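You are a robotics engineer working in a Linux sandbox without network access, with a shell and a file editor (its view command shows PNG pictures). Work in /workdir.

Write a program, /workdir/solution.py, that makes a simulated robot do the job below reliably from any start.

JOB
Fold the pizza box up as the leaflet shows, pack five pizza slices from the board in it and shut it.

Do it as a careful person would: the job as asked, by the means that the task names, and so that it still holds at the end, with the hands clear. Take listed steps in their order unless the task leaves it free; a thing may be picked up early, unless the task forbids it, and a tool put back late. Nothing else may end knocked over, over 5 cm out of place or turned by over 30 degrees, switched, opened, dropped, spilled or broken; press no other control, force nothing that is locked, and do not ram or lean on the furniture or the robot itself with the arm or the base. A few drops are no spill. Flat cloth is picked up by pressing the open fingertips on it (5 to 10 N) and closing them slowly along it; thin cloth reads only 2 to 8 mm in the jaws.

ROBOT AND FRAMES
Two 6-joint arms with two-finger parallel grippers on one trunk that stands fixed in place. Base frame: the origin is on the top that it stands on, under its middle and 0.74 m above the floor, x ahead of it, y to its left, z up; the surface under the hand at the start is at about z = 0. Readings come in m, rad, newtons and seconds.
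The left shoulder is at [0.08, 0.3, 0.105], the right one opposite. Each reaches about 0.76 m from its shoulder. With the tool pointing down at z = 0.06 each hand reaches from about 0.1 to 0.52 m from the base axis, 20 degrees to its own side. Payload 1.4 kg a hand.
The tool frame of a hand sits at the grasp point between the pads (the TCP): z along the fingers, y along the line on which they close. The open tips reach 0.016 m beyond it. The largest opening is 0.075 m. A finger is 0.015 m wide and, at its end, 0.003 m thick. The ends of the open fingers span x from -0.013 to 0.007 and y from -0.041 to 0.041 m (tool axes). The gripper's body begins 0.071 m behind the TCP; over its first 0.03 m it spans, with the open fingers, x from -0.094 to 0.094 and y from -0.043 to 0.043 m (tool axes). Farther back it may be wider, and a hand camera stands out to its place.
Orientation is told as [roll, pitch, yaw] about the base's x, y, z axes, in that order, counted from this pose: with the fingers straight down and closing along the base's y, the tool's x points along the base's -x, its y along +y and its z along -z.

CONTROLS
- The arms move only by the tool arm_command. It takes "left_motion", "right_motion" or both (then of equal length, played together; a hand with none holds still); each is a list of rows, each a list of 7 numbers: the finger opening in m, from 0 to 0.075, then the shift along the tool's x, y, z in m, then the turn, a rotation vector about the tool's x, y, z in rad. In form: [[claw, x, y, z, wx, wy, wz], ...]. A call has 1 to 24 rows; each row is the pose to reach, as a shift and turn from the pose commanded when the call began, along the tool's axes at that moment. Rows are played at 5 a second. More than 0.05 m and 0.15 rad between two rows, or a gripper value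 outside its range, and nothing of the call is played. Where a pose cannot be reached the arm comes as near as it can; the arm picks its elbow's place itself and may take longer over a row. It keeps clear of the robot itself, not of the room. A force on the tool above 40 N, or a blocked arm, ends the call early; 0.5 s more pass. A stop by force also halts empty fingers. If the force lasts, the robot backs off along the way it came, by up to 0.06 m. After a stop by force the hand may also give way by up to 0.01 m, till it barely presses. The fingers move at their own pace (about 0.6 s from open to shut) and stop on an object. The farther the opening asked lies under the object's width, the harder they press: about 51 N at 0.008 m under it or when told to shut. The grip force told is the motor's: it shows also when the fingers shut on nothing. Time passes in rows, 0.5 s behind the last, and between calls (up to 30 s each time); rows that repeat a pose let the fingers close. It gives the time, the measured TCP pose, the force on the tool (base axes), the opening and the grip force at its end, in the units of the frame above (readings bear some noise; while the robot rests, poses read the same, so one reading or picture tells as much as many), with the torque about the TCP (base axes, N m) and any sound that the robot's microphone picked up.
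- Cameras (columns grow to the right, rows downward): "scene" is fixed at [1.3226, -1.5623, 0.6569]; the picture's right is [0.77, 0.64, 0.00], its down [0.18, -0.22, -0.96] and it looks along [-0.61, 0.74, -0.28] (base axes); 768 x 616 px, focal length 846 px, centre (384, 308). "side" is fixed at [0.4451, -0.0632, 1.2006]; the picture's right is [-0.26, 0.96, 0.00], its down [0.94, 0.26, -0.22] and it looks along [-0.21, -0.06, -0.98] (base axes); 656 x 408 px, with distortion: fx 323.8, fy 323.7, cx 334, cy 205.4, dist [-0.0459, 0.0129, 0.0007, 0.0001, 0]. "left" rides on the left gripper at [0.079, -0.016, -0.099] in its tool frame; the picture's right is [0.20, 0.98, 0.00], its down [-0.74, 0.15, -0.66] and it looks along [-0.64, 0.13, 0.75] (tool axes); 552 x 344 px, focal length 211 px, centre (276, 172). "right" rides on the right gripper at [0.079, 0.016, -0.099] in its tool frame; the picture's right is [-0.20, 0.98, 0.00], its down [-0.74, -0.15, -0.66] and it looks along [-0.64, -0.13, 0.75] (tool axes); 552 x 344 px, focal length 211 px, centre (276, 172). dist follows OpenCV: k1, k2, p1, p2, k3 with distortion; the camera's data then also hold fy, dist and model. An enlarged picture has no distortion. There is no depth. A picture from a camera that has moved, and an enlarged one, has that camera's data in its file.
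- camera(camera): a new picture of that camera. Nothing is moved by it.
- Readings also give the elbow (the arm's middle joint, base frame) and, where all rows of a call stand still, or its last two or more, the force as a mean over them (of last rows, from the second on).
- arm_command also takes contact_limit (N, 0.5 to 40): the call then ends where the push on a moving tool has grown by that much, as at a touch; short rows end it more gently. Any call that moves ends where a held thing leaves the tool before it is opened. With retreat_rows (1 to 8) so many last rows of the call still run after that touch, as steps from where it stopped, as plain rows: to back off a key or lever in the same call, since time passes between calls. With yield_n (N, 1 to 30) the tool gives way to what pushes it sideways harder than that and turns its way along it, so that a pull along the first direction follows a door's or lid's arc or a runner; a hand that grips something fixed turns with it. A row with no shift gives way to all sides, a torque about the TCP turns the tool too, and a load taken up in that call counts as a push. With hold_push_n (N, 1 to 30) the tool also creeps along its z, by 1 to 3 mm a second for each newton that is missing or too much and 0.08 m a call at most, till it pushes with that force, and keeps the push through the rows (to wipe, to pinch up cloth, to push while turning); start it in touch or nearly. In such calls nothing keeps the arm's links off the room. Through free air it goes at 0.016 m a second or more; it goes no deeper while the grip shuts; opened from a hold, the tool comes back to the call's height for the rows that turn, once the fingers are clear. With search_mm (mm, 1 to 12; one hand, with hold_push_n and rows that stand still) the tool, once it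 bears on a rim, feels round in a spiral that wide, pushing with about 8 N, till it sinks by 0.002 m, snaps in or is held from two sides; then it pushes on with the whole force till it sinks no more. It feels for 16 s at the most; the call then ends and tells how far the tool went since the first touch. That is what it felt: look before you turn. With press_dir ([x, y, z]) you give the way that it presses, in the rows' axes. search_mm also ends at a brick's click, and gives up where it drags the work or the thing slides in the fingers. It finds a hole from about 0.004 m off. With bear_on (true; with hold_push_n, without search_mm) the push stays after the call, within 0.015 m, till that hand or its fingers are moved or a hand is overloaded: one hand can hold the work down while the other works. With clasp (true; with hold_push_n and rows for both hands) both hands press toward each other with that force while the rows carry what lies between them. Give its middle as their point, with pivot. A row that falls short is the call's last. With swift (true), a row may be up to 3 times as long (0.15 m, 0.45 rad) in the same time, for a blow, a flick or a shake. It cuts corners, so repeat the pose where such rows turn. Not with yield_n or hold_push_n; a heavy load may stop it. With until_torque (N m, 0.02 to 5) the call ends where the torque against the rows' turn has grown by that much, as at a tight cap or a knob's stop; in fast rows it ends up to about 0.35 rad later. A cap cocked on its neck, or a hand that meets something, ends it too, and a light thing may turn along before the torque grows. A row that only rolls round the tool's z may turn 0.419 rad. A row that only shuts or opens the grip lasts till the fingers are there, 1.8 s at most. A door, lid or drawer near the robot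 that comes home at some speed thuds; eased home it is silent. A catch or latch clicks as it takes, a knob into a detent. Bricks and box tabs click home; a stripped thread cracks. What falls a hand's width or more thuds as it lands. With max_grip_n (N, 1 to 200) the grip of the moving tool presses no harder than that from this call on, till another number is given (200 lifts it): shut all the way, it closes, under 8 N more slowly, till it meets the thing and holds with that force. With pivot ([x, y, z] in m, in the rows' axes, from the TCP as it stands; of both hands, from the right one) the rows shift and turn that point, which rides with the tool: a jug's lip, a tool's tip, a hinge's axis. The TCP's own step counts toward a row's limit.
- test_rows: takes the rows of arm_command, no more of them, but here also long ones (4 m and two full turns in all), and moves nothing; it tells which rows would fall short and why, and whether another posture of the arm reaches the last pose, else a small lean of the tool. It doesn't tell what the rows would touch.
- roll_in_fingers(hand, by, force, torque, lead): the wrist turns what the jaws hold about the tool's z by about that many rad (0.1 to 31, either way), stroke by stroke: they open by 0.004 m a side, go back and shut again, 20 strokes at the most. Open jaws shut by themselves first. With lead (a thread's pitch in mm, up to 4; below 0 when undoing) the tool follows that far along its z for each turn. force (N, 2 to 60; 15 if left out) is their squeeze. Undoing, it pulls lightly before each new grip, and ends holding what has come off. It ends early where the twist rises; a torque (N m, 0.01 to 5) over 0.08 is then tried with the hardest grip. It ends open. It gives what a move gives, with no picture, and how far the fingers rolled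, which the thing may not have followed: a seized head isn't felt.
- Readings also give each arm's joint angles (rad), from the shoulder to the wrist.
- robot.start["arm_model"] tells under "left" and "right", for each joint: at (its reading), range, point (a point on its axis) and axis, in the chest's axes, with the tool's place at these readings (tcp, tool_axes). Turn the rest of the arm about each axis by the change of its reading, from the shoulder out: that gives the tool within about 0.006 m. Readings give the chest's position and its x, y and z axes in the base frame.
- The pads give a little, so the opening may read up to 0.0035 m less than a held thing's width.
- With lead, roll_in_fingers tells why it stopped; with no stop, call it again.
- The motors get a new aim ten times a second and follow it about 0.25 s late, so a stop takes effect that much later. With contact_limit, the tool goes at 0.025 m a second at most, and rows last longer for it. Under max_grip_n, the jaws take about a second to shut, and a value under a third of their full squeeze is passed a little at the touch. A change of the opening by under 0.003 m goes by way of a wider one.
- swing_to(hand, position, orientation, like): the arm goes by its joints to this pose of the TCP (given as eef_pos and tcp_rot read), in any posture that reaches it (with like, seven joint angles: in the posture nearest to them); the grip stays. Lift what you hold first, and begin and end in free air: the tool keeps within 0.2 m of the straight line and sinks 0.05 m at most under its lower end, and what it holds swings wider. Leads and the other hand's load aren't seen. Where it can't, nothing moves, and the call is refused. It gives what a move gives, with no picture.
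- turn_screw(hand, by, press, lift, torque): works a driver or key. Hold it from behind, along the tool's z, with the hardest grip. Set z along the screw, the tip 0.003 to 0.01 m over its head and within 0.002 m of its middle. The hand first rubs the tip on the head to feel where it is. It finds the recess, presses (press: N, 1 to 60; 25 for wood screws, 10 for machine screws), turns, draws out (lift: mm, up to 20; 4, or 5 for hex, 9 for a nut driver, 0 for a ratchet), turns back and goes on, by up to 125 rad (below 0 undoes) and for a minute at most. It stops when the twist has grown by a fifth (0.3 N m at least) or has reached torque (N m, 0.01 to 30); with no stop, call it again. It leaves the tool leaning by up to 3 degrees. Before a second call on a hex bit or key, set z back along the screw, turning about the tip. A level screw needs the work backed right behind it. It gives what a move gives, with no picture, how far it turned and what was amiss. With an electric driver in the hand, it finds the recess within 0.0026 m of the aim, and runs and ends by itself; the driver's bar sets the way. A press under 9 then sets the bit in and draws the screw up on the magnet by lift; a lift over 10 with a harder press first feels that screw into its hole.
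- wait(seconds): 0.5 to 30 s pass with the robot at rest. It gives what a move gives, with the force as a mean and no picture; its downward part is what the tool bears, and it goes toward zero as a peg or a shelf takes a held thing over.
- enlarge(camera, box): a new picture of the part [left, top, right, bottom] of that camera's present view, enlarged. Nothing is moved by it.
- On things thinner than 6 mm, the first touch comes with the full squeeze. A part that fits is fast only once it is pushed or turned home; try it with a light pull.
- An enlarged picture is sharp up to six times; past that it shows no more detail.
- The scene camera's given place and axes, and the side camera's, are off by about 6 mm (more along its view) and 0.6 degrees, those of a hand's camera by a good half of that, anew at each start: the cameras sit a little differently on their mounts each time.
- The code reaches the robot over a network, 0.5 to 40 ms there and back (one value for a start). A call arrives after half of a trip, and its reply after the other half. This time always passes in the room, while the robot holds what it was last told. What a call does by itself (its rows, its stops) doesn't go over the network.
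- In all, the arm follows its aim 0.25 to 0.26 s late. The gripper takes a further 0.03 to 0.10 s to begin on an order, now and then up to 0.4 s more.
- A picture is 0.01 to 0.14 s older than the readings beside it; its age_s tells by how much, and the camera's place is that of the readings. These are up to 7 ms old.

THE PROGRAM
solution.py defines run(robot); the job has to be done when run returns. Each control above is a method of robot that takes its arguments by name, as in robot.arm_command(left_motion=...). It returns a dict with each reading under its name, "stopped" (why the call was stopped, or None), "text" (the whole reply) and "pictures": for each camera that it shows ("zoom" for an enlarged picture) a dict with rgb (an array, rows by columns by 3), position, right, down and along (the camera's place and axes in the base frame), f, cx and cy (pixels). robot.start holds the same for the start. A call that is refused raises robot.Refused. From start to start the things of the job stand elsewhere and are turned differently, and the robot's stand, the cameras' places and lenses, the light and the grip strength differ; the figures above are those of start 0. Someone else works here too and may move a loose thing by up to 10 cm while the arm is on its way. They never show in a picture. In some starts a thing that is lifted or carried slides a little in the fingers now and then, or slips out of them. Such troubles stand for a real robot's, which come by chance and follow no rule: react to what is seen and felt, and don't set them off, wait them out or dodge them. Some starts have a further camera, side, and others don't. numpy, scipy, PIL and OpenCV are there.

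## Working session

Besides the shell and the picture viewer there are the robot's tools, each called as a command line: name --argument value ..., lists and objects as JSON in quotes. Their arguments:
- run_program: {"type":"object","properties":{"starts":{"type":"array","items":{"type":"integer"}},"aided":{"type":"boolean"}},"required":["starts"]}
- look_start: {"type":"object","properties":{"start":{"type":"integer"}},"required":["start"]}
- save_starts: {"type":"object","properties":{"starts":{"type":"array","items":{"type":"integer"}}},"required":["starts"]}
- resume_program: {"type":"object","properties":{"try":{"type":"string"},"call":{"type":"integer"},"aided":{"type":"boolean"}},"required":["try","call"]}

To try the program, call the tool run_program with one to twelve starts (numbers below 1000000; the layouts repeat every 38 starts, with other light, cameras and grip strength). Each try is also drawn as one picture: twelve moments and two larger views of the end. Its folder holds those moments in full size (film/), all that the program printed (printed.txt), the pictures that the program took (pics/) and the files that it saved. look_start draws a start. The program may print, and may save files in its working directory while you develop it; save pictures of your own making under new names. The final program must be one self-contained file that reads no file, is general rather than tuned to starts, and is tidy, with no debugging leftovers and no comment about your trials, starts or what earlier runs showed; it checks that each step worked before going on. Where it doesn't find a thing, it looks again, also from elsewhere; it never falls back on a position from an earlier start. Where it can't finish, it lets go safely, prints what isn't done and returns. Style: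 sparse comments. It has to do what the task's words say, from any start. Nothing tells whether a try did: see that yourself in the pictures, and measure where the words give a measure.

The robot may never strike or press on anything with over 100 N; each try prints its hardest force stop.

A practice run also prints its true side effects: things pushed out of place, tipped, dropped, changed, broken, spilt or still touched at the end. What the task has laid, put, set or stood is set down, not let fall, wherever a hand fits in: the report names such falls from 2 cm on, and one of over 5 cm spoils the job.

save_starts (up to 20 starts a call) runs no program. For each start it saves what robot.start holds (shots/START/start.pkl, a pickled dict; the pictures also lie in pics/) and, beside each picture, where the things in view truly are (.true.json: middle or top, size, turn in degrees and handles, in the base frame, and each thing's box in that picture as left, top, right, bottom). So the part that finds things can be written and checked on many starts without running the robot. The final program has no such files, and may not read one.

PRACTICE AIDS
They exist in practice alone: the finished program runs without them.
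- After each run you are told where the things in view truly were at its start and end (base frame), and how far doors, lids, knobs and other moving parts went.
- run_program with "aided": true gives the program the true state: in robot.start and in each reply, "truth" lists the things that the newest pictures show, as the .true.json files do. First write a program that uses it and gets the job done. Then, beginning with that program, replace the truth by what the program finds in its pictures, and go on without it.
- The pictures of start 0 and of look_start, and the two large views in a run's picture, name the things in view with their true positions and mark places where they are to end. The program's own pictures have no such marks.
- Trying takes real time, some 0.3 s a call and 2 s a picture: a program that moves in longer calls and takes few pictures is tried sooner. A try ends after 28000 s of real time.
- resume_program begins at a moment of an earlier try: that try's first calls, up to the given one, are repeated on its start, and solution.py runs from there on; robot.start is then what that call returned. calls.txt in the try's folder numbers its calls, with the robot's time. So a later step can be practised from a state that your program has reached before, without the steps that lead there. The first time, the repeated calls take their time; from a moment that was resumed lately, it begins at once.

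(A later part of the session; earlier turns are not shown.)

```bash
cd /workdir; cat src/world.py src/rig.py
```

```text
def nudge(x):
    return pose(x[:3], turn(x[3:6], 1.0))


def read_pose(reply, hand):
    return pose(reply[hand + '_eef_pos'], Rotation.from_euler('xyz', reply[hand + '_tcp_rot']).as_matrix() @ DOWN)


def read_joints(reply, hand):
    return np.array(reply[hand + '_joint angles'])[[0, 1, 3, 4, 5, 6]]


def weight_torques(chain, q):
    F = chain.frames(q)
    p = [apply(T, a) for T, a in zip(F, chain.point)]
    tool = F[-1] @ chain.home
    loads = [(1, 1.3, (p[1] + p[2]) / 2), (2, 0.9, (p[2] + p[3]) / 2), (3, 0.45, p[4]),
             (4, 0.4, apply(tool, (-0.044, 0, -0.16))), (5, 0.6, apply(tool, (-0.035, 0, -0.085)))]
    tau = np.zeros(6)
    for j in range(1, 6):
        arm = sum(m * (c - p[j]) for link, m, c in loads if link >= j)
        a = F[j][:3, :3] @ chain.axis[j]
        tau[j] = 9.81 * (arm[0] * a[1] - arm[1] * a[0])
    return tau


class View:
    """One picture, with the robot's readings at that time."""

    def __init__(self, camera, picture, reply):
        self.camera, self.reply = camera, reply
        self.rgb = picture['rgb']
        self.f, self.centre = picture['f'], vec(picture['cx'], picture['cy']) - 0.5
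        if 'dist' in picture:
            K = np.array([[self.f, 0, self.centre[0]], [0, picture.get('fy', self.f), self.centre[1]], [0, 0, 1]])
            K2 = K.copy()
            K2[1, 1] = self.f
            self.rgb = cv2.undistort(self.rgb, K, np.array(picture['dist'], float), None, K2)
        u, _, vt = np.linalg.svd(np.column_stack([picture['right'], picture['down'], picture['along']]))
        self.told = pose(picture['position'], u @ vt)
        self.log = np.log(self.rgb.astype(np.float32) + 12)
        self.gray = self.log.mean(2)
        self.size = vec(*self.gray.shape[::-1])
        self.slip = np.zeros(6)
        self.hidden = None

    def project(self, eye, points):
        q = (points - eye[:3, 3]) @ eye[:3, :3]
        return q[..., :2] / np.maximum(q[..., 2:], 1e-3) * self.f + self.centre, q[..., 2]

    def within(self, uv, margin=0):
        return ((uv > margin) & (uv < self.size - 1 - margin)).all(-1)

    def sample(self, image, uv, outside=np.nan):
        uv = np.clip(uv, -1e4, 1e4).astype(np.float32)
        return cv2.remap(image, uv[..., 0], uv[..., 1], cv2.INTER_LINEAR, borderValue=(outside,) * 4)


class World:
    """A running estimate of the box's place and folds, and of the errors of the arms and cameras."""

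    ARM = [0.005] * 3 + [0.015] * 3 + [0.015] * 3 + [0.05] * 3 + [0.002, 0.003, 0.006, 0.004] + [0.004] * 2
    LENS = [0.003] * 3 + [0.005] * 3
    FIXED = [0.01] * 3 + [0.012] * 3
    SLIP = vec(0.0005, 0.0005, 0.0005, 0.002, 0.002, 0.002)

    def __init__(self, start):
        self.chain = {h: Chain(start, h) for h in HANDS}
        parts = {'box': [0.0] * 6, 'folds': [0.0] * len(FOLDS), 'scene': self.FIXED, 'side': self.FIXED}
        for h in HANDS:
            parts[h + ' arm'], parts[h] = self.ARM, self.LENS
        ends = np.cumsum([len(p) for p in parts.values()])
        self.part = {k: np.arange(e - len(p), e) for (k, p), e in zip(parts.items(), ends)}
        self.x = np.zeros(ends[-1])
        self.P = np.diag(np.concatenate(list(parts.values())) ** 2)

    def box(self, x=None):
        b = (self.x if x is None else x)[self.part['box']]
        return flat_pose(b[0], b[1], b[2]) @ nudge([0, 0, b[3], b[4], b[5], 0])

    def folds(self, x=None):
        return dict(zip(FOLDS, (self.x if x is None else x)[self.part['folds']]))

    def fold(self, name):
        return self.x[self.index(name)]

    def index(self, name):
        return self.part['folds'][FOLDS.index(name)]

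    def assume(self, i, value, spread):
        self.x[i] = value
        self.P[i, :] = self.P[:, i] = 0
        self.P[i, i] = np.square(spread)

    def put_box(self, T, shift=0.01, twist=0.03):
        self.assume(self.part['box'], [T[0, 3], T[1, 3], yaw_of(T), 0, 0, 0], [shift, shift, twist, 0, 0, 0])

    def loosen(self, shift, twist):
        i = self.part['box'][:3]
        self.P[i, i] += np.square([shift, shift, twist])

    def joint_error(self, hand, tau, x):
        e = x[self.part[hand + ' arm']]
        d = e[6:12].copy()
        d[1:5] += e[12:16] * (tau[1:5] - (6, 3.5, 0, 0))
        d[3:5] += e[16:18] * np.tanh(tau[3:5] / 0.05)
        return d

    def tool(self, hand, reply, x=None, tau=None):
        """Where the tool truly is at these readings."""
        x = self.x if x is None else x
        chain, q = self.chain[hand], read_joints(reply, hand)
        tau = weight_torques(chain, q) if tau is None else tau
        true = nudge(x[self.part[hand + ' arm']]) @ chain.forward(q + self.joint_error(hand, tau, x))
        return true @ inv(chain.forward(q)) @ read_pose(reply, hand)

    def motor_joints(self, hand, Ts):
        """The joint readings at which the tool truly is at these poses, and the room to the joints' ends."""
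        chain = self.chain[hand]
        q, room = chain.joints(inv(nudge(self.x[self.part[hand + ' arm']])) @ np.asarray(Ts))
        return np.array([a - self.joint_error(hand, weight_torques(chain, a), self.x) for a in q]), room

    def eye(self, view, x=None, slip=None):
        x = self.x if x is None else x
        slip = view.slip if slip is None else slip
        error = nudge(x[self.part[view.camera]])
        if view.camera not in HANDS:
            return view.told @ error @ nudge(slip * 0.2)
        mount = inv(read_pose(view.reply, view.camera)) @ view.told
        return self.tool(view.camera, view.reply, x) @ nudge(slip) @ mount @ error

    def robot_mask(self, view):
        eye = self.eye(view)
        hulls = [capsule_hull(*c) for c in POST]
        for h in HANDS:
            tool = self.tool(h, view.reply)
            pieces = finger_pieces(view.reply[h + '_width']) + [RAIL]
            capsules = arm_capsules(self.chain[h], read_joints(view.reply, h))
            if h == view.camera:
                capsules = capsules[:3]
            else:
                pieces += [MOTOR, MOUNT]
            hulls += [apply(tool, p) for p in pieces] + [capsule_hull(*c) for c in capsules]
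        mask = np.zeros(view.gray.shape, np.uint8)
        for points in hulls:
            depth = (points - eye[:3, 3]) @ eye[:3, 2] - 0.02
            front, behind = np.nonzero(depth > 0)[0], np.nonzero(depth <= 0)[0]
            if not len(front):
                continue
            cuts = [points[i] + (points[j] - points[i]) * depth[i] / (depth[i] - depth[j]) for i in front for j in behind]
            uv = view.project(eye, np.array(list(points[front]) + cuts))[0]
            cv2.fillConvexPoly(mask, cv2.convexHull(np.clip(uv, -2e4, 2e4).astype(np.int32)), 1)
        return cv2.dilate(mask, np.ones((7, 7), np.uint8)).astype(np.float32)

    def frames(self, x=None):
        box = self.box(x)
        return np.array([box @ T for T in panel_frames(self.folds(x)).values()])

    def marks(self, view, x=None):
        """The edge points that this view should show."""
        x = self.x if x is None else x
        eye, frames = self.eye(view, x), self.frames(x)
        local = np.einsum('pji,pj->pi', frames[:, :3, :3], eye[:3, 3] - frames[:, :3, 3])
        seen_from = local[MARK_PANEL]
        upper = seen_from[:, 2] > THICK / 2
        place = np.column_stack([MARK_XY, np.where(upper, THICK, 0.0)])
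        ray = seen_from - place
        length = np.linalg.norm(ray, axis=1)
        R = frames[MARK_PANEL, :3, :3]
        points = np.einsum('nij,nj->ni', R, place) + frames[MARK_PANEL, :3, 3]
        angle = np.abs(x[self.part['folds']])[MARK_FOLD]
        crease = MARK_FOLD >= 0
        ridge = crease & (angle < 0.2)
        keep = ~crease | (ridge & upper & (MARK_PANEL == MARK_FOLD + 1)) | (crease & ~upper & (angle > 0.9))
        keep &= np.abs(ray[:, 2]) > 0.1 * length
        uv, depth = view.project(eye, points)
        keep &= (depth > 0.03) & view.within(uv, -20)
        index = np.nonzero(keep)[0]
        clear = np.ones(len(index), bool)
        for i, name in enumerate(NAMES):
            p = (points[index] - frames[i, :3, 3]) @ frames[i, :3, :3]
            a, b = p[:, 2] - THICK / 2, local[i, 2] - THICK / 2
            through = np.nonzero((a * b < 0) & (MARK_PANEL[index] != i))[0]
            s = (a[through] / (a[through] - b))[:, None]
            clear[through[inside(PANELS[name]['outline'], p[through, :2] * (1 - s) + local[i, :2] * s)]] = False
        index = index[clear]
        out = np.einsum('nij,nj->ni', R[index, :, :2], MARK_NORMAL[index])
        along = view.project(eye, points[index] + 0.001 * np.cross(R[index, :, 2], out))[0] - uv[index]
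        across = view.project(eye, points[index] + 0.001 * out)[0] - uv[index]
        scale = np.linalg.norm(along, axis=1) + 1e-9
        normal = along[:, ::-1] * (1, -1) / scale[:, None]
        width = (across * normal).sum(1)
        band = (ray[index, :2] * MARK_NORMAL[index]).sum(1) / length[index] * THICK * view.f / depth[index]
        return dict(index=index, place=place[index], uv=uv[index], normal=normal * np.sign(width)[:, None], width=np.abs(width),
                    weight=np.minimum(1, scale), ridge=ridge[index], cut=~crease[index], band=band)

    def evidence(self, view, m, reach):
        """How much each place across each mark looks like that edge, in half pixels; and where it can't be seen."""
        if view.hidden is None:
            view.hidden = self.robot_mask(view)
        pad = 24
        steps = np.arange(-2 * reach - pad, 2 * reach + pad + 1) / 2
        line = m['uv'][:, None] + m['normal'][:, None] * steps[:, None]
        along = m['normal'][:, None, ::-1] * (1, -1)
        profile = np.mean([view.sample(view.gray, line + k * along) for k in (-2, 0, 2)], 0)
        blind = ndimage.maximum_filter1d(np.isnan(profile) | (view.sample(view.hidden, line, 1) > 0), 7)
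        profile = np.nan_to_num(profile, nan=4.0)
        slope = 2 * ndimage.gaussian_filter1d(profile, 1.5, order=1)
        rising = np.where(m['cut'] & (m['band'] > 1), 0.0, np.where(m['cut'], 0.6, 0.8))[:, None]
        strength = np.maximum(np.tanh(-slope / 0.09), rising * np.tanh(slope / 0.09)) ** 2
        peak = np.abs(slope)
        for sigma, rows in ((2.5, m['width'] < 0.9), (4.5, (m['width'] >= 0.9) & (m['width'] < 1.6)), (7.0, m['width'] >= 1.6)):
            rows = rows & m['ridge']
            dip = ndimage.gaussian_filter1d(profile[rows] - profile[rows].mean(1, keepdims=True), sigma, order=2) * sigma ** 2
            even = np.abs(ndimage.gaussian_filter1d(profile[rows], sigma, order=1) * sigma) < 0.04
            strength[rows] = 0.5 * np.tanh(np.maximum(dip, 0) / 0.02) ** 2 * (dip < 0.07) * even
            peak[rows] = dip
        strength *= (peak >= np.roll(peak, 1, 1)) & (peak > np.roll(peak, -1, 1)) & ~blind
        return strength[:, pad:-pad], blind[:, pad:-pad]

    def slopes(self, view, m):
        """How far each mark moves across its edge per unit of each unknown, and of the view's own slip."""
        def pixels(frames, eye):
            T = frames[MARK_PANEL[m['index']]]
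            points = np.einsum('nij,nj->ni', T[:, :3, :3], m['place']) + T[:, :3, 3]
            return (view.project(eye, points)[0] * m['normal']).sum(1)

        frames, eye = self.frames(), self.eye(view)
        now = pixels(frames, eye)
        J = np.zeros((len(now), len(self.x) + 6))
        shape = np.r_[self.part['box'], self.part['folds']]
        for i in np.r_[shape, self.part[view.camera], self.part.get(view.camera + ' arm', [])].astype(int):
            if self.P[i, i] > 0:
                x = self.x.copy()
                x[i] += 1e-5
                J[:, i] = ((pixels(self.frames(x), eye) if i in shape else pixels(frames, self.eye(view, x))) - now) / 1e-5
        for i, d in enumerate(np.eye(6)):
            J[:, len(self.x) + i] = (pixels(frames, self.eye(view, slip=view.slip + 1e-5 * d)) - now) / 1e-5
        return J

    def fit(self, views):
        """Moves the estimate to where the pictures show the card's edges. Gives the share of them found."""
        n, x0 = len(self.x), self.x.copy()
        value, basis = np.linalg.eigh(self.P)
        root = linalg.block_diag((basis * np.sqrt(np.maximum(value, 0)))[:, value > 1e-14], *[np.diag(self.SLIP)] * len(views))
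        z = np.zeros(root.shape[1])
        rng = np.random.default_rng(0)
        for stage, most in enumerate((70, 12, 5)):
            sets = [(k, v, m) for k, v in enumerate(views) for m in [self.marks(v)] if len(m['index']) > 5]
            if not sets:
                self.x = x0
                return 0.0
            rows = []
            for k, v, m in sets:
                J = self.slopes(v, m)
                rows.append(J[:, :n] @ root[:n] + J[:, n:] @ root[n + 6 * k:n + 6 * k + 6])
            A = np.vstack(rows)
            spread = np.percentile(np.linalg.norm(A, axis=1), 90)
            reach = int(np.clip(3 * spread, 5, most))
            strength, blind = (np.vstack(a) for a in zip(*[self.evidence(v, m, reach) for _, v, m in sets]))
            weight = np.concatenate([m['weight'] for _, _, m in sets])
            u, s, vt = np.linalg.svd(A, full_matrices=False)
            vt = vt[s > 0.05]
            tries = 1 if stage == 2 else int(np.clip(2 * reach, 8, 120))
            start = rng.normal(size=(tries, len(vt))) * min(0.9, reach / spread / 3)
            start[0] = 0
            step, H, found, at = self.climb(A @ vt.T, strength, weight, reach, vt @ z, start)
            z = z + vt.T @ step
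            self.x = x0 + root[:n] @ z
            for k, v in enumerate(views):
                v.slip = root[n + 6 * k:n + 6 * k + 6] @ z
        weight = weight * ~blind[np.arange(len(at)), at] * np.concatenate([m['cut'] for _, _, m in sets])
        share = (weight * found).sum() / (weight.sum() + 5)
        if share < 0.3:
            self.x = x0
            for v in views:
                v.slip = np.zeros(6)
        else:
            gain = root[:n] @ vt.T
            self.P = self.P - gain @ (np.eye(len(H)) - np.linalg.inv(H)) @ gain.T
        return share

    @staticmethod
    def climb(A, strength, weight, reach, z, steps):
        places = np.arange(-2 * reach, 2 * reach + 1) / 2
        rows = np.arange(len(A))
        for blur in np.geomspace(max(1.2, reach / 5), 0.9 if reach < 8 else 1.5, 4):
            kernel = np.exp(-0.5 * (np.arange(-int(6 * blur), int(6 * blur) + 1) / 2 / blur) ** 2)
            mass = ndimage.correlate1d(strength, kernel, mode='constant')
            moment = ndimage.correlate1d(strength * places, kernel, mode='constant')
            for _ in range(4):
                at = np.clip(np.round(2 * (steps @ A.T + reach)).astype(int), 0, len(places) - 1)
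                a = mass[rows, at]
                pull = weight * a / (a + 0.15) * 0.25 / blur ** 2
                H = (A.T * pull[:, None].astype(np.float32)) @ A + np.eye(A.shape[1])
                steps = np.linalg.solve(H, ((pull * moment[rows, at] / (a + 1e-9)) @ A - z)[..., None])[..., 0]
            score = 0.5 * (weight * np.minimum(a, 1)).sum(1) - 0.5 * ((z + steps) ** 2).sum(1)
            order = np.argsort(-score)[:max(3, len(steps) // 2)]
            steps = steps[order]
        best = order[0]
        return steps[0], H[best], np.minimum(a[best], 1), at[best]


STIFFNESS = vec(200, 220, 220, 12, 11, 10)


def tip_pose(point, R, side=0.0):
    """The tool pose that puts the fingertips' middle (or the spot `side` along the tool's y) at the point."""
    return pose(point - R @ vec(0, side, TIP), R)


class Step:
    """One aim of a hand: true tool pose, opening, and a force that it is to exert at a point."""

    def __init__(self, T, jaw=None, force=None, at=None):
        self.T, self.jaw = T, jaw
        self.wrench = np.zeros(6)
        if force is not None:
            at = apply(T, (0, 0, TIP)) if at is None else at
            self.wrench = np.r_[force, np.cross(at - T[:3, 3], force)]


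class Rig:
    def __init__(self, robot):
        self.robot, self.now = robot, robot.start
        self.lenses = {name: View(name, picture, None) for name, picture in robot.start['pictures'].items()}
        self.world = World(robot.start)
        self.command = {h: read_pose(self.now, h) for h in HANDS}
        self.aim = {h: Step(self.tool(h), min(0.075, self.now[h + '_width'])) for h in HANDS}
        self.synced = {h: False for h in HANDS}

    def call(self, name, **args):
        reply = getattr(self.robot, name)(**args)
        if 'left_eef_pos' in reply:
            self.now = reply
        return reply

    def tool(self, hand):
        return self.world.tool(hand, self.now)

    def motor_poses(self, hand, steps):
        chain = self.world.chain[hand]
        out = []
        for step, q in zip(steps, self.world.motor_joints(hand, [s.T for s in steps])[0]):
            if step.wrench.any():
                q = q + self.jacobian(hand, q).T @ step.wrench / STIFFNESS
            out.append(chain.forward(q))
        return out

    def jacobian(self, hand, q):
        chain = self.world.chain[hand]
        F = chain.frames(q)
        tcp = (F[-1] @ chain.home)[:3, 3]
        axis = np.array([T[:3, :3] @ a for T, a in zip(F, chain.axis)])
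        point = np.array([apply(T, p) for T, p in zip(F, chain.point)])
        return np.hstack([np.cross(axis, tcp - point), axis]).T

    def between(self, hand, steps, pace, twist):
        """Fills in rows between the steps, so that none is longer than pace (m) and twist (rad)."""
        out, a = [], self.aim[hand]
        for b in steps:
            jaw = a.jaw if b.jaw is None else b.jaw
            d, angle = gap(a.T, b.T)
            n = max(1, math.ceil(max(d / pace, angle / twist, np.abs(b.wrench - a.wrench)[:3].max() / 4) - 0.01))
            for s in np.arange(1, n + 1) / n:
                row = Step(blend(a.T, b.T, s), jaw)
                row.wrench = a.wrench + s * (b.wrench - a.wrench)
                out.append(row)
            a = out[-1]
        return out

    def move(self, hand, *steps, pace=0.03, twist=0.13, rest=0, **options):
        rows = self.between(hand, [s if isinstance(s, Step) else Step(s) for s in steps], pace, twist)
        rows += rows[-1:] * rest
        aims, last = [], self.command[hand]
        for row, T in zip(rows, self.motor_poses(hand, rows)):
            d, angle = gap(last, T)
            n = max(1, math.ceil(max(d / 0.048, angle / 0.145)))
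            aims += [(blend(last, T, k / n), row) for k in range(1, n + 1)]
            last = T
        for k in range(0, len(aims), 24):
            part = aims[k:k + 24]
            shifts = [inv(self.command[hand]) @ T for T, _ in part]
            motion = [[float(np.clip(row.jaw, 0, 0.075)), *D[:3, 3].tolist(), *rotvec(D[:3, :3]).tolist()]
                      for D, (_, row) in zip(shifts, part)]
            stopped = self.call('arm_command', **{hand + '_motion': motion}, **options)['stopped']
            self.command[hand], self.aim[hand] = part[-1]
            if stopped:
                self.command[hand] = read_pose(self.now, hand)
                self.aim[hand] = Step(self.tool(hand), part[-1][1].jaw)
                self.synced[hand] = False
                return stopped

    def swing(self, hand, T):
        q = self.world.motor_joints(hand, [T])[0][0]
        M = self.world.chain[hand].forward(q)
        self.call('swing_to', hand=hand, position=M[:3, 3].tolist(), like=np.insert(q, 2, 0).tolist(),
                  orientation=Rotation.from_matrix(M[:3, :3] @ DOWN).as_euler('xyz').tolist())
        self.command[hand], self.aim[hand], self.synced[hand] = M, Step(T, self.aim[hand].jaw), True

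    def view(self, camera, around=None, half=0.3):
        if around is None:
            return View(camera, self.call('camera', camera=camera)['pictures'][camera], self.now)
        whole = self.lenses[camera]
        centre, depth = whole.project(self.world.eye(whole), np.asarray(around, float))
        size = np.minimum(whole.size, whole.size / whole.size[0] * 2 * half * whole.f / depth)
        corner = np.clip(centre - size / 2, 0, whole.size - size)
        box = [int(a) for a in (*corner, *(corner + size))]
        return View(camera, self.call('enlarge', camera=camera, box=box)['pictures']['zoom'], self.now)
```

```bash
cd /workdir; cat src/dev.py src/ex.py src/e10.py src/dbg.py; ls runs | tail -5; ls pics | head -50
```

```text
import pickle
LOG = open('log.txt', 'w')
np.set_printoptions(suppress=True, precision=1, linewidth=200)
SHORT = {'front wall': 'front', 'wall top': 'rim', 'inner wall': 'inner', 'back wall': 'back', 'lid': 'lid', 'lid flap': 'flap',
         'left side': 'side-', 'right side': 'side+', 'left front ear': 'ear-', 'right front ear': 'ear+',
         'left back ear': 'heel-', 'right back ear': 'heel+', 'left lid wing': 'wing-', 'right lid wing': 'wing+'}
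TRUTH = dict(folds={}, seen=set(), box=None, slices=[], board=None)
RECORD = []


def log(*a):
    print(*a, file=LOG, flush=True)


def note(reply):
    if not reply.get('truth'):
        return
    TRUTH['seen'] = set()
    TRUTH['slices'] = []
    for t in reply['truth']:
        n = t['name'].replace('pizza box ', '')
        if n in SHORT:
            TRUTH['folds'][SHORT[n]] = t['now']; TRUTH['seen'].add(SHORT[n])
        elif n == 'pizza box':
            TRUTH['box'] = t
        elif n == 'pizza slice':
            TRUTH['slices'].append(t)
        elif n == 'board':
            TRUTH['board'] = t


_call = Rig.call


COUNT = [0]


def _logged(self, name, **args):
    r = _call(self, name, **args)
    COUNT[0] += 1
    note(r)
    if 'left_eef_pos' in r:
        RECORD.append(dict(name=name, args=args, reply={k: v for k, v in r.items() if k not in ('pictures', 'text')}))
    if r.get('stopped'):
        log('   stopped:', r['stopped'][:110])
    for k in r:
        if 'sound' in k or 'heard' in k or 'micro' in k:
            log('   SOUND', k, r[k])
    return r


Rig.call = _logged


def true_box():
    b = TRUTH['box']
    return flat_pose(b['centre'][0], b['centre'][1], rad(b['yaw'] - 90))


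def show(g, h, tag=''):
    b = TRUTH['box']
    T = g.tool(h); B = g.world.box()
    w = g.now[h + '_width']
    tips = [apply(inv(B) @ T, (0, s * w / 2, TIP)) * 1000 for s in (1, -1)]
    e = np.degrees(rotvec(T[:3, :3] @ g.aim[h].T[:3, :3].T))
    ang = ' '.join(f"{k}={v:.0f}{'' if k in TRUTH['seen'] else '?'}" for k, v in sorted(TRUTH['folds'].items()) if abs(v) > 0.5)
    log(f"{tag} {h[0]} tips={tips[0]}{tips[1] if w > 0.002 else ''} rerr={e} F={g.now[h+'_force']} g={g.now[h+'_gripper_force']:.0f}" + (f" box={b['centre']} {b['yaw']:.0f} t{b['tilt']} {ang}" if b else ''))


def calibrate0(g, h, spots):
    w = g.world
    for p, yaw, lean in spots:
        p = apply(w.box(), p)
        d = p[:2] - w.chain[h].base
        a = math.atan2(d[1], d[0])
        R = turn(Z, a) @ turn(Y, -rad(lean[0])) @ turn(X, rad(lean[1])) @ turn(Z, rad(yaw)) @ DOWN
        g.swing(h, tip_pose(p, R)); g.move(h, g.aim[h].T, rest=1)
        v = g.view(h); s = w.fit([v])
        log('cal', h, round(s, 2), w.x[:3] * [1e3, 1e3, 57.3], w.x[w.part[h]][:3] * 1e3)


def checkpoint(g, tag, extra=None):
    robot, g.robot = g.robot, None
    g.now = dict(g.now)
    pickle.dump(_plain((g, dict(robot.start), TRUTH, COUNT[0], extra)), open(f'ck_{tag}.pkl', 'wb'))
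    g.robot = robot
    log(f'== checkpoint {tag} at call {COUNT[0]}')


def _plain(o):
    if isinstance(o, dict):
        return {k: _plain(v) for k, v in o.items()}
    if isinstance(o, (list, tuple)):
        return (list if isinstance(o, list) else tuple)(_plain(v) for v in o)
    if type(o).__name__ in globals() and hasattr(o, '__dict__') and isinstance(globals()[type(o).__name__], type):
        return {'__class__': type(o).__name__, **_plain(o.__dict__)}
    return o


def _built(o):
    if isinstance(o, dict):
        d = {k: _built(v) for k, v in o.items() if k != '__class__'}
        if '__class__' in o:
            x = object.__new__(globals()[o['__class__']])
            x.__dict__.update(d)
            return x
        return d
    if isinstance(o, (list, tuple)):
        return type(o)(_built(v) for v in o)
    return o


def restore(robot, path):
    g, start, truth, COUNT[0], extra = _built(pickle.load(open('/workdir/runs/' + path, 'rb')))
    TRUTH.update(truth)
    g.robot = robot
    return g if extra is None else (g, extra)


def save(g, name='state.pkl'):
    pickle.dump(dict(x=g.world.x, P=g.world.P, command=g.command, aim={h: (a.T, a.jaw, a.wrench) for h, a in g.aim.items()}, truth=TRUTH, record=RECORD,
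                     start={k: v for k, v in g.robot.start.items()}), open(name, 'wb'))


def outward(g, h, p, lean=0, roll=0, side=0):
    d = p[:2] - g.world.chain[h].base
    return turn(Z, math.atan2(d[1], d[0])) @ turn(Y, -rad(lean)) @ turn(X, rad(side)) @ turn(Z, rad(roll)) @ DOWN


def touch(g, h, T, jaw, want=5):
    dz = 0.0
    g.move(h, Step(shifted(T, 0.008 * Z), jaw), rest=1)
    for k in range(5):
        g.move(h, Step(shifted(T, dz * Z), jaw, -want * Z), pace=0.004, rest=1)
        f = g.now[h + '_force'][2]
        if abs(f - want) < 2:
            break
        dz += np.clip((f - want) / 3000, -0.002, 0.003)
    show(g, h, 'touch')
    return dz



def refit(g, hands):
    w = g.world
    w.loosen(0.015, 0.06)
    for k, v in TRUTH['folds'].items():
        w.assume(w.index(k), rad(v), 0.03 if abs(v) > 1 else 0)
    log('fit', round(w.fit([g.view(h) for h in hands]), 2), w.x[:3] * [1e3, 1e3, 57.3])


def pry(g, h, H, out, L, a, flip, top, N=20, grip=14):
    along = np.cross(Z, out)
    R0 = axes(-Z, flip * out)
    A = H - a * out + THICK * Z
    span = L + a
    dz = 0
    def at(phi, w, lift=0.0, force=0, jaw=None):
        R = turn(along, -phi) @ R0
        return Step(tip_pose(A + (lift + dz) * Z, R, -flip * w / 2), w if jaw is None else jaw, -force * Z, A)
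    w0 = min(0.075, span + 0.006)
    phi0 = -math.asin(THICK / w0) - 0.01
    g.move(h, at(phi0, w0, 0.04))
    dz = touch(g, h, at(phi0, w0).T, w0, 7)
    g.move(h, at(phi0, span, 0, 14, 0), pace=0.003, rest=2, max_grip_n=7); show(g, h, 'shut')
    width = lambda phi: a * math.cos(phi) + math.sqrt(L * L - (a * math.sin(phi)) ** 2)
    g.move(h, at(phi0, span, 0, N, 0), *[at(rad(p), width(rad(p)), 0, N, 0) for p in np.arange(3, top + 1, 7)], max_grip_n=grip); show(g, h, 'roll')
    g.move(h, at(rad(top), width(rad(top)), 0, 3, 0.075), rest=1)
    g.move(h, at(rad(top), 0.075, 0.01), at(rad(10), 0.075, 0.07)); show(g, h, 'off')


def run(robot):
    g = restore(robot, '011_start1/ck_cal.pkl')
    w = g.world
    h = 'right'
    B = w.box()
    g.swing(h, tip_pose(apply(B, (0, -0.15, 0.07)), axes(-Z, B[:3, 1])))
    for k in range(4):
        refit(g, [h])
        B = w.box(); U, V = B[:3, 0], B[:3, 1]
        pry(g, h, apply(B, (0, -0.1265, 0)), -V, 0.0492, 0.014, -1, 45)
        if TRUTH['folds']['side-'] > 12:
            break
    refit(g, [h])
    B = w.box(); U, V = B[:3, 0], B[:3, 1]
    p = apply(B, (0, 0.05, THICK + 0.002))
    R = outward(g, 'left', p, 20, 0)
    g.swing('left', tip_pose(p + 0.08 * Z, R))
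    g.move('left', Step(tip_pose(p + 0.008 * Z, R), 0.075), rest=2)
    g.move('left', Step(tip_pose(p, R), 0.075, -22 * Z - 4 * V), pace=0.004, rest=1); show(g, 'left', 'hold')
    H, out = apply(B, (0, -0.1265, 0.0015)), -V
    def geo(phi):
        phi = rad(phi)
        return math.cos(phi) * out + math.sin(phi) * Z, math.sin(phi) * out - math.cos(phi) * Z
    def at(phi, off=0.0, deep=0.014):
        d, n = geo(phi)
        R = turn(np.cross(Z, out), rad(np.interp(phi, [40, 90], [35, 0]))) @ axes(-Z, -out)
        if phi < 90:
            tip = H + 0.0492 * d + 0.0015 * n + min(np.interp(phi, [30, 90], [0.014, 0.021]), (0.0492 * d[2] - 0.003) / 0.8) * R[:, 2] + (0.005 + off) * out
        else:
            tip = H + 0.028 * d + (0.0015 + off) * n + 0.004 * out
        return Step(tip_pose(tip, R), 0, -(np.interp(phi, [20, 50], [0, 3]) * n + 2 * d * (phi < 60)) * (off == 0))
    now = int(TRUTH['folds']['side-'])
    g.move(h, Step(shifted(at(now, 0.012).T, 0.05 * Z), 0)); g.move(h, at(now, 0.012), rest=1, max_grip_n=200); show(g, h, 'ready')
    for top in (60, 90, 120, 135, 150, 165, 175, 183):
        g.move(h, *[at(p) for p in range(now, top, 10)], at(top), rest=2); show(g, h, f'at{top}')
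        now = top
    g.view('scene', H, 0.12)
    g.move(h, *[at(p) for p in range(top, 70, -10)], at(70, 0.012), rest=1); show(g, h, f'back')
    g.call('wait', seconds=10); show(g, h, 'wait')
    g.move(h, *[at(p) for p in range(70, 181, 10)], rest=2); show(g, h, f'again')
    g.call('wait', seconds=15); show(g, h, 'held')
    g.move(h, *[at(p) for p in range(top, 70, -10)], at(70, 0.012), rest=1); show(g, h, f'back')
    g.move(h, shifted(g.aim[h].T, 0.05 * Z + 0.02 * out)); show(g, h, 'off')
    g.view('scene', H, 0.15)
    checkpoint(g, 'side')


def draw(w, view, name):
    im = view.rgb.copy()
    if view.hidden is not None:
        im[..., 1] = np.where(view.hidden > 0, np.minimum(255, im[..., 1].astype(int) + 25), im[..., 1])
    m = w.marks(view)
    for p, c in zip(m['uv'], m['cut']):
        cv2.circle(im, (int(round(p[0] * 4)), int(round(p[1] * 4))), 4, (0, 0, 255) if c else (255, 0, 0), -1, shift=2)
    cv2.imwrite(name, im[..., ::-1])
015_start1
016_start1
017_start1
018_start1
019_start1
all_scene0.png
all_scene1.png
all_side0.png
all_side1.png
f01.png
f04.png
f06.png
f07.png
f08.png
f09.png
f10.png
f11.png
f12.png
f13.png
f14.png
f15.png
f16.png
f17.png
f18.png
f19.png
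f20.png
f21.png
f22.png
f23.png
f24.png
f25.png
f26.png
f27.png
f28.png
f29.png
f30.png
f31.png
f32.png
f33.png
leaf.png
m.png
rect.npy
tops.png
```

View /workdir/start0/pics/000_scene.png

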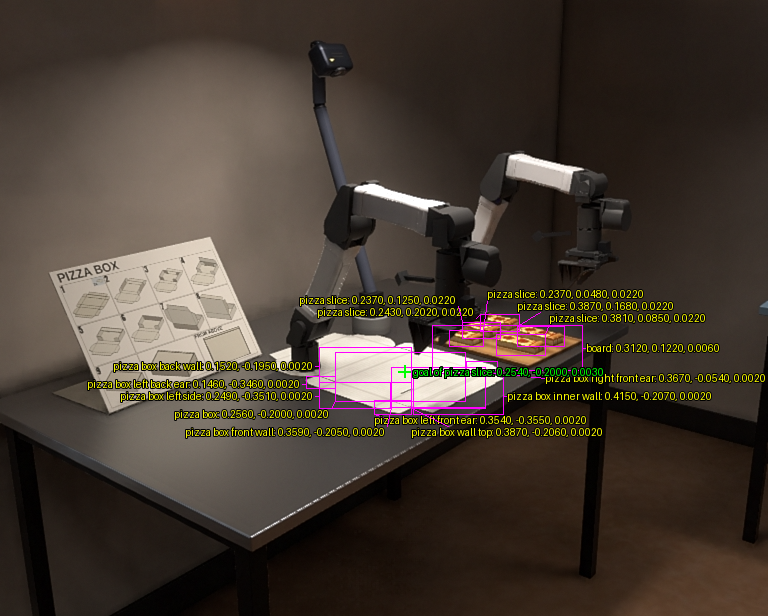

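View /workdir/pics/leaf.png

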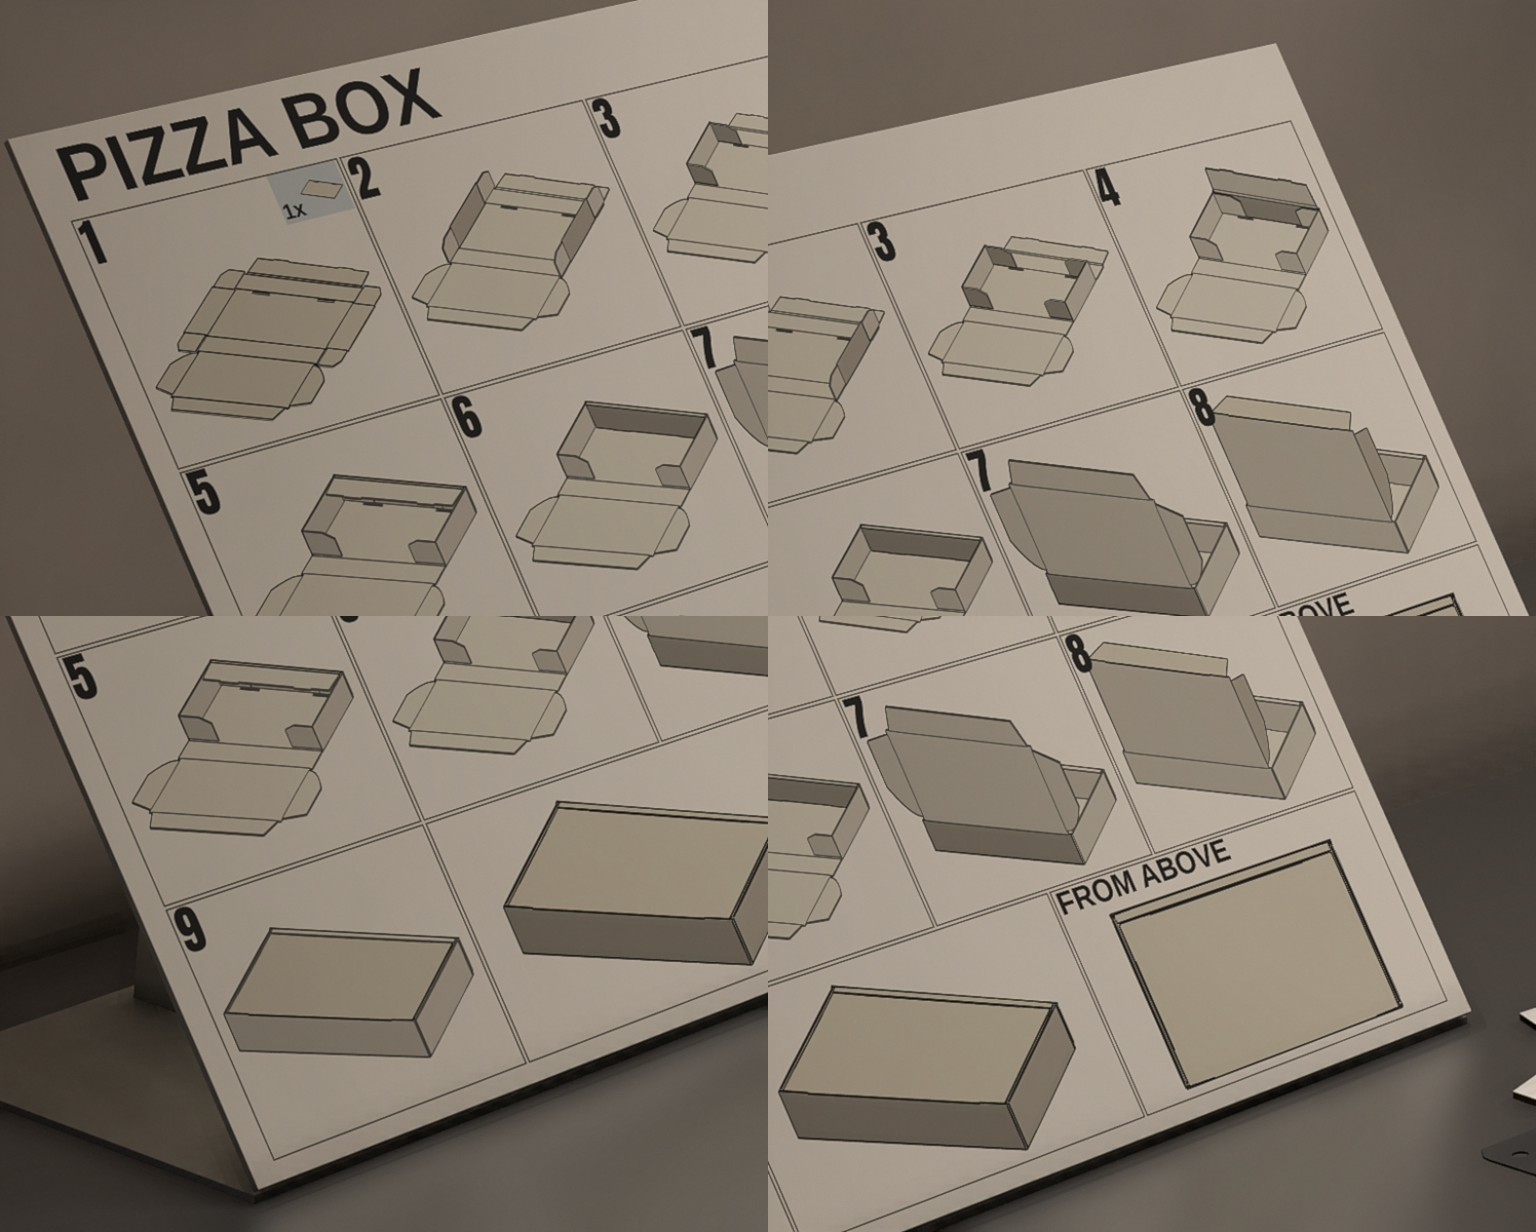

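View /workdir/pics/tops.png

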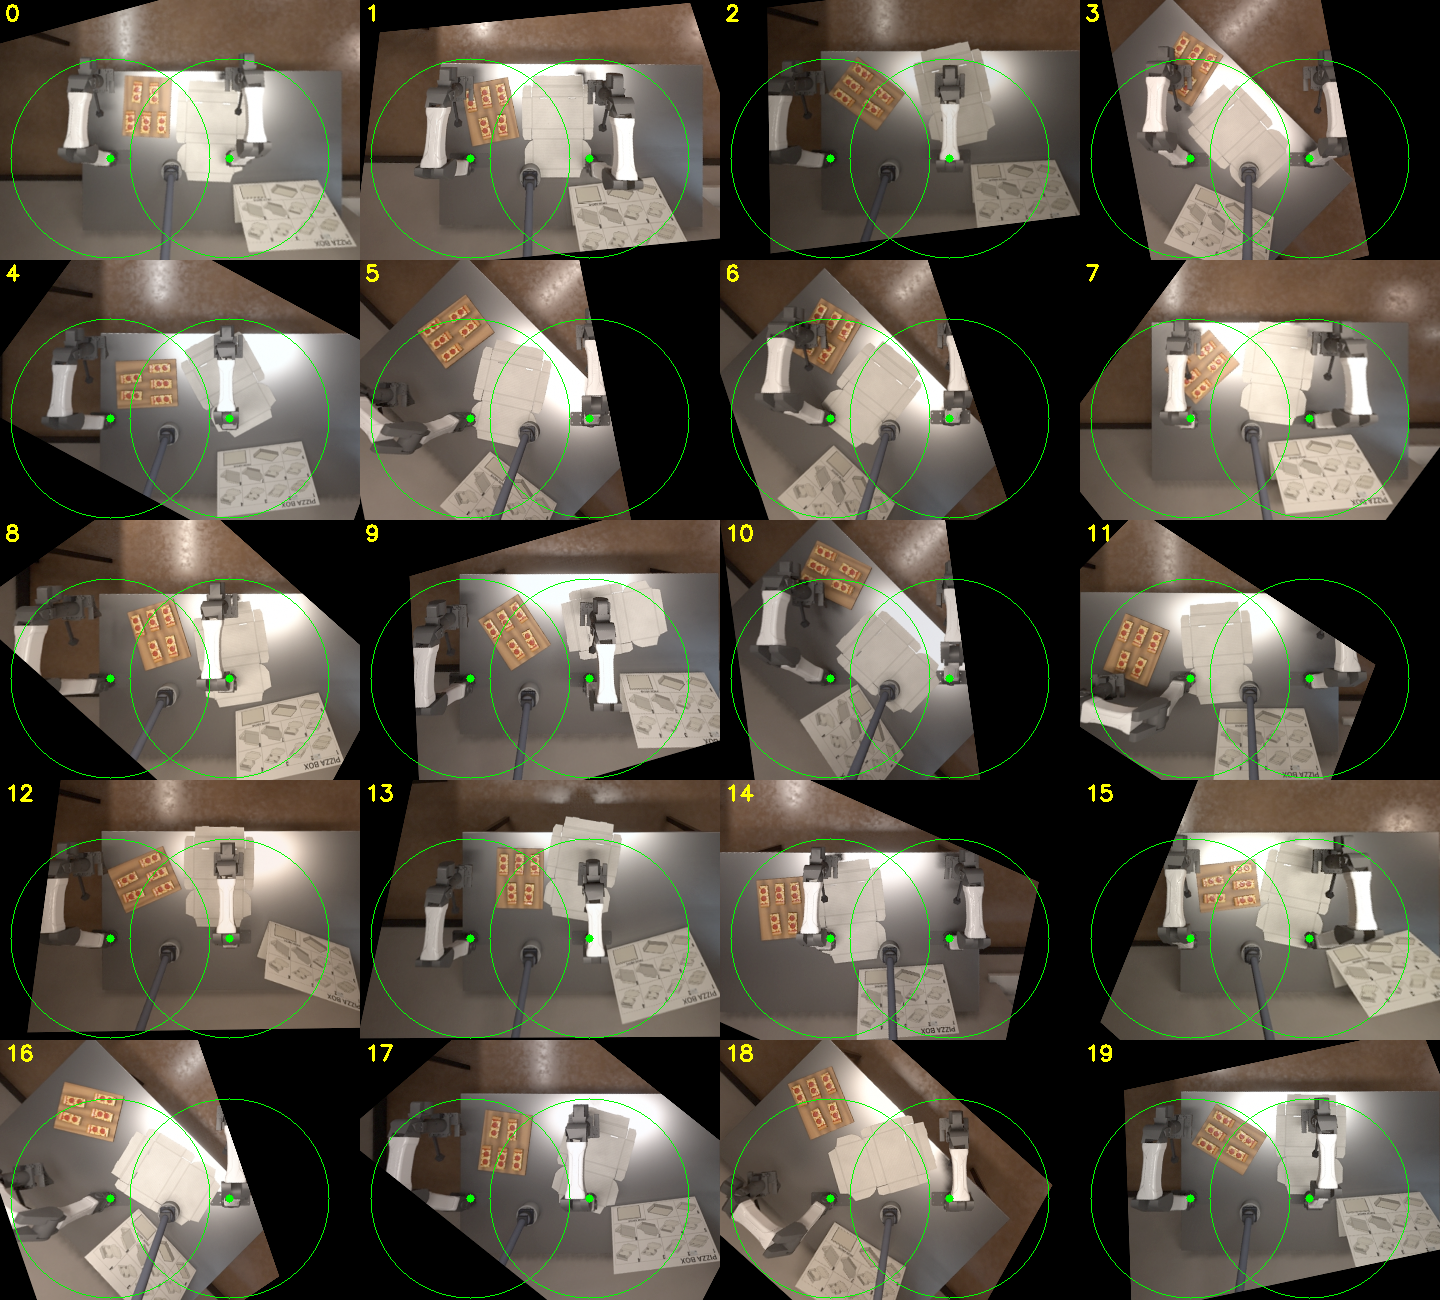

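```bash
cd /workdir; python3 - <<'E'
import json,glob
t=json.load(open(glob.glob('shots/1/pics/*side.true.json')[0]))
t=t if isinstance(t,list) else t.get('things',t)
for a in t: print({k:v for k,v in a.items() if k not in('box',)})
import pickle
s=pickle.load(open('shots/1/start.pkl','rb'))
print(s['arm_model']['right']['range'])
E
cat runs/019_start1/calls.txt | tail -12 | cut -c1-200; ls runs/019_start1
```

```text
{'name': 'pizza box', 'centre': [0.298, -0.133, 0.002], 'size': [0.253, 0.158, 0.003], 'yaw': 91.0, 'tilt': 0, 'foot_top_z': [0.0, 0.003]}
{'name': 'pizza slice', 'centre': [0.358, 0.288, 0.022], 'size': [0.042, 0.105, 0.02], 'yaw': 102.0, 'tilt': 0, 'foot_top_z': [0.012, 0.032]}
{'name': 'pizza box inside', 'top': [0.297, -0.133, 0.003], 'size': [0.226, 0.121], 'yaw': 91.0}
{'name': 'pizza slice', 'centre': [0.39, 0.138, 0.022], 'size': [0.042, 0.105, 0.02], 'yaw': 103.0, 'tilt': 0, 'foot_top_z': [0.012, 0.032]}
{'name': 'pizza slice', 'centre': [0.227, 0.217, 0.022], 'size': [0.042, 0.105, 0.02], 'yaw': 104.0, 'tilt': 0, 'foot_top_z': [0.012, 0.032]}
{'name': 'pizza slice', 'centre': [0.241, 0.136, 0.022], 'size': [0.042, 0.105, 0.02], 'yaw': 97.0, 'tilt': 0, 'foot_top_z': [0.012, 0.032]}
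{'name': 'pizza slice', 'centre': [0.377, 0.214, 0.022], 'size': [0.042, 0.105, 0.02], 'yaw': 99.0, 'tilt': 0, 'foot_top_z': [0.012, 0.032]}
{'name': 'pizza box left front ear', 'centre': [0.405, -0.283, 0.002], 'handles': [[0.428, -0.273, 0.002]], 'moves': 'turns', 'axis': [0.01, -1.0, 0.0], 'pivot': [0.376, -0.284, 0.002], 'now': -0.0, 'shut_open': [90.0, 0.0]}
{'name': 'pizza box left side', 'centre': [0.3, -0.284, 0.002], 'moves': 'turns', 'axis': [-1.0, -0.01, 0.0], 'pivot': [0.3, -0.26, 0.002], 'now': 0.0, 'shut_open': [90.0, 0.0]}
{'name': 'board', 'centre': [0.303, 0.199, 0.006], 'size': [0.235, 0.3, 0.012], 'yaw': 101.0, 'tilt': 0, 'foot_top_z': [0.0, 0.012]}
{'name': 'pizza box front wall', 'centre': [0.402, -0.132, 0.002], 'moves': 'turns', 'axis': [0.01, -1.0, 0.0], 'pivot': [0.377, -0.132, 0.002], 'now': -0.0, 'shut_open': [90.0, 0.0]}
{'name': 'pizza box wall top', 'centre': [0.43, -0.132, 0.002], 'moves': 'turns', 'axis': [0.01, -1.0, 0.0], 'pivot': [0.426, -0.132, 0.002], 'now': -0.0, 'shut_open': [90.0, 0.0]}
{'name': 'pizza box inner wall', 'centre': [0.457, -0.132, 0.002], 'handles': [[0.473, -0.131, 0.002]], 'moves': 'turns', 'axis': [0.01, -1.0, 0.0], 'pivot': [0.433, -0.132, 0.002], 'now': -0.0, 'shut_open': [90.0, 0.0]}
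{'name': 'pizza box left back ear', 'centre': [0.197, -0.285, 0.002], 'handles': [[0.176, -0.276, 0.002]], 'moves': 'turns', 'axis': [-0.01, 1.0, 0.0], 'pivot': [0.224, -0.286, 0.002], 'now': 0.0, 'shut_open': [90.0, 0.0]}
{'name': 'pizza box back wall', 'centre': [0.195, -0.134, 0.002], 'moves': 'turns', 'axis': [-0.01, 1.0, 0.0], 'pivot': [0.219, -0.134, 0.002], 'now': -0.0, 'shut_open': [90.0, 0.0]}
{'name': 'pizza box right front ear', 'centre': [0.402, 0.019, 0.002], 'handles': [[0.424, 0.015, 0.002]], 'moves': 'turns', 'axis': [0.01, -1.0, 0.0], 'pivot': [0.372, 0.019, 0.002], 'now': -0.0, 'shut_open': [90.0, 0.0]}
[[-2.58309, 3.01942], [-1.53589, 2.05949], [0.0, 0.0], [0.03491, 3.05433], [-1.53589, 1.53589], [0.03491, 3.10669], [-2.05949, 2.05949]]
53 61.9 s arm_command
54 63.4 s arm_command
55 64.7 s arm_command
56 66.1 s arm_command
57 66.1 s enlarge
58 69.6 s arm_command
59 80.1 s wait
60 83.5 s arm_command
61 99.1 s wait
62 102.4 s arm_command
63 103.3 s arm_command
64 103.4 s enlarge
calls.txt
ck_side.pkl
film
film.png
log.txt
pics
printed.txt
solution.py
```

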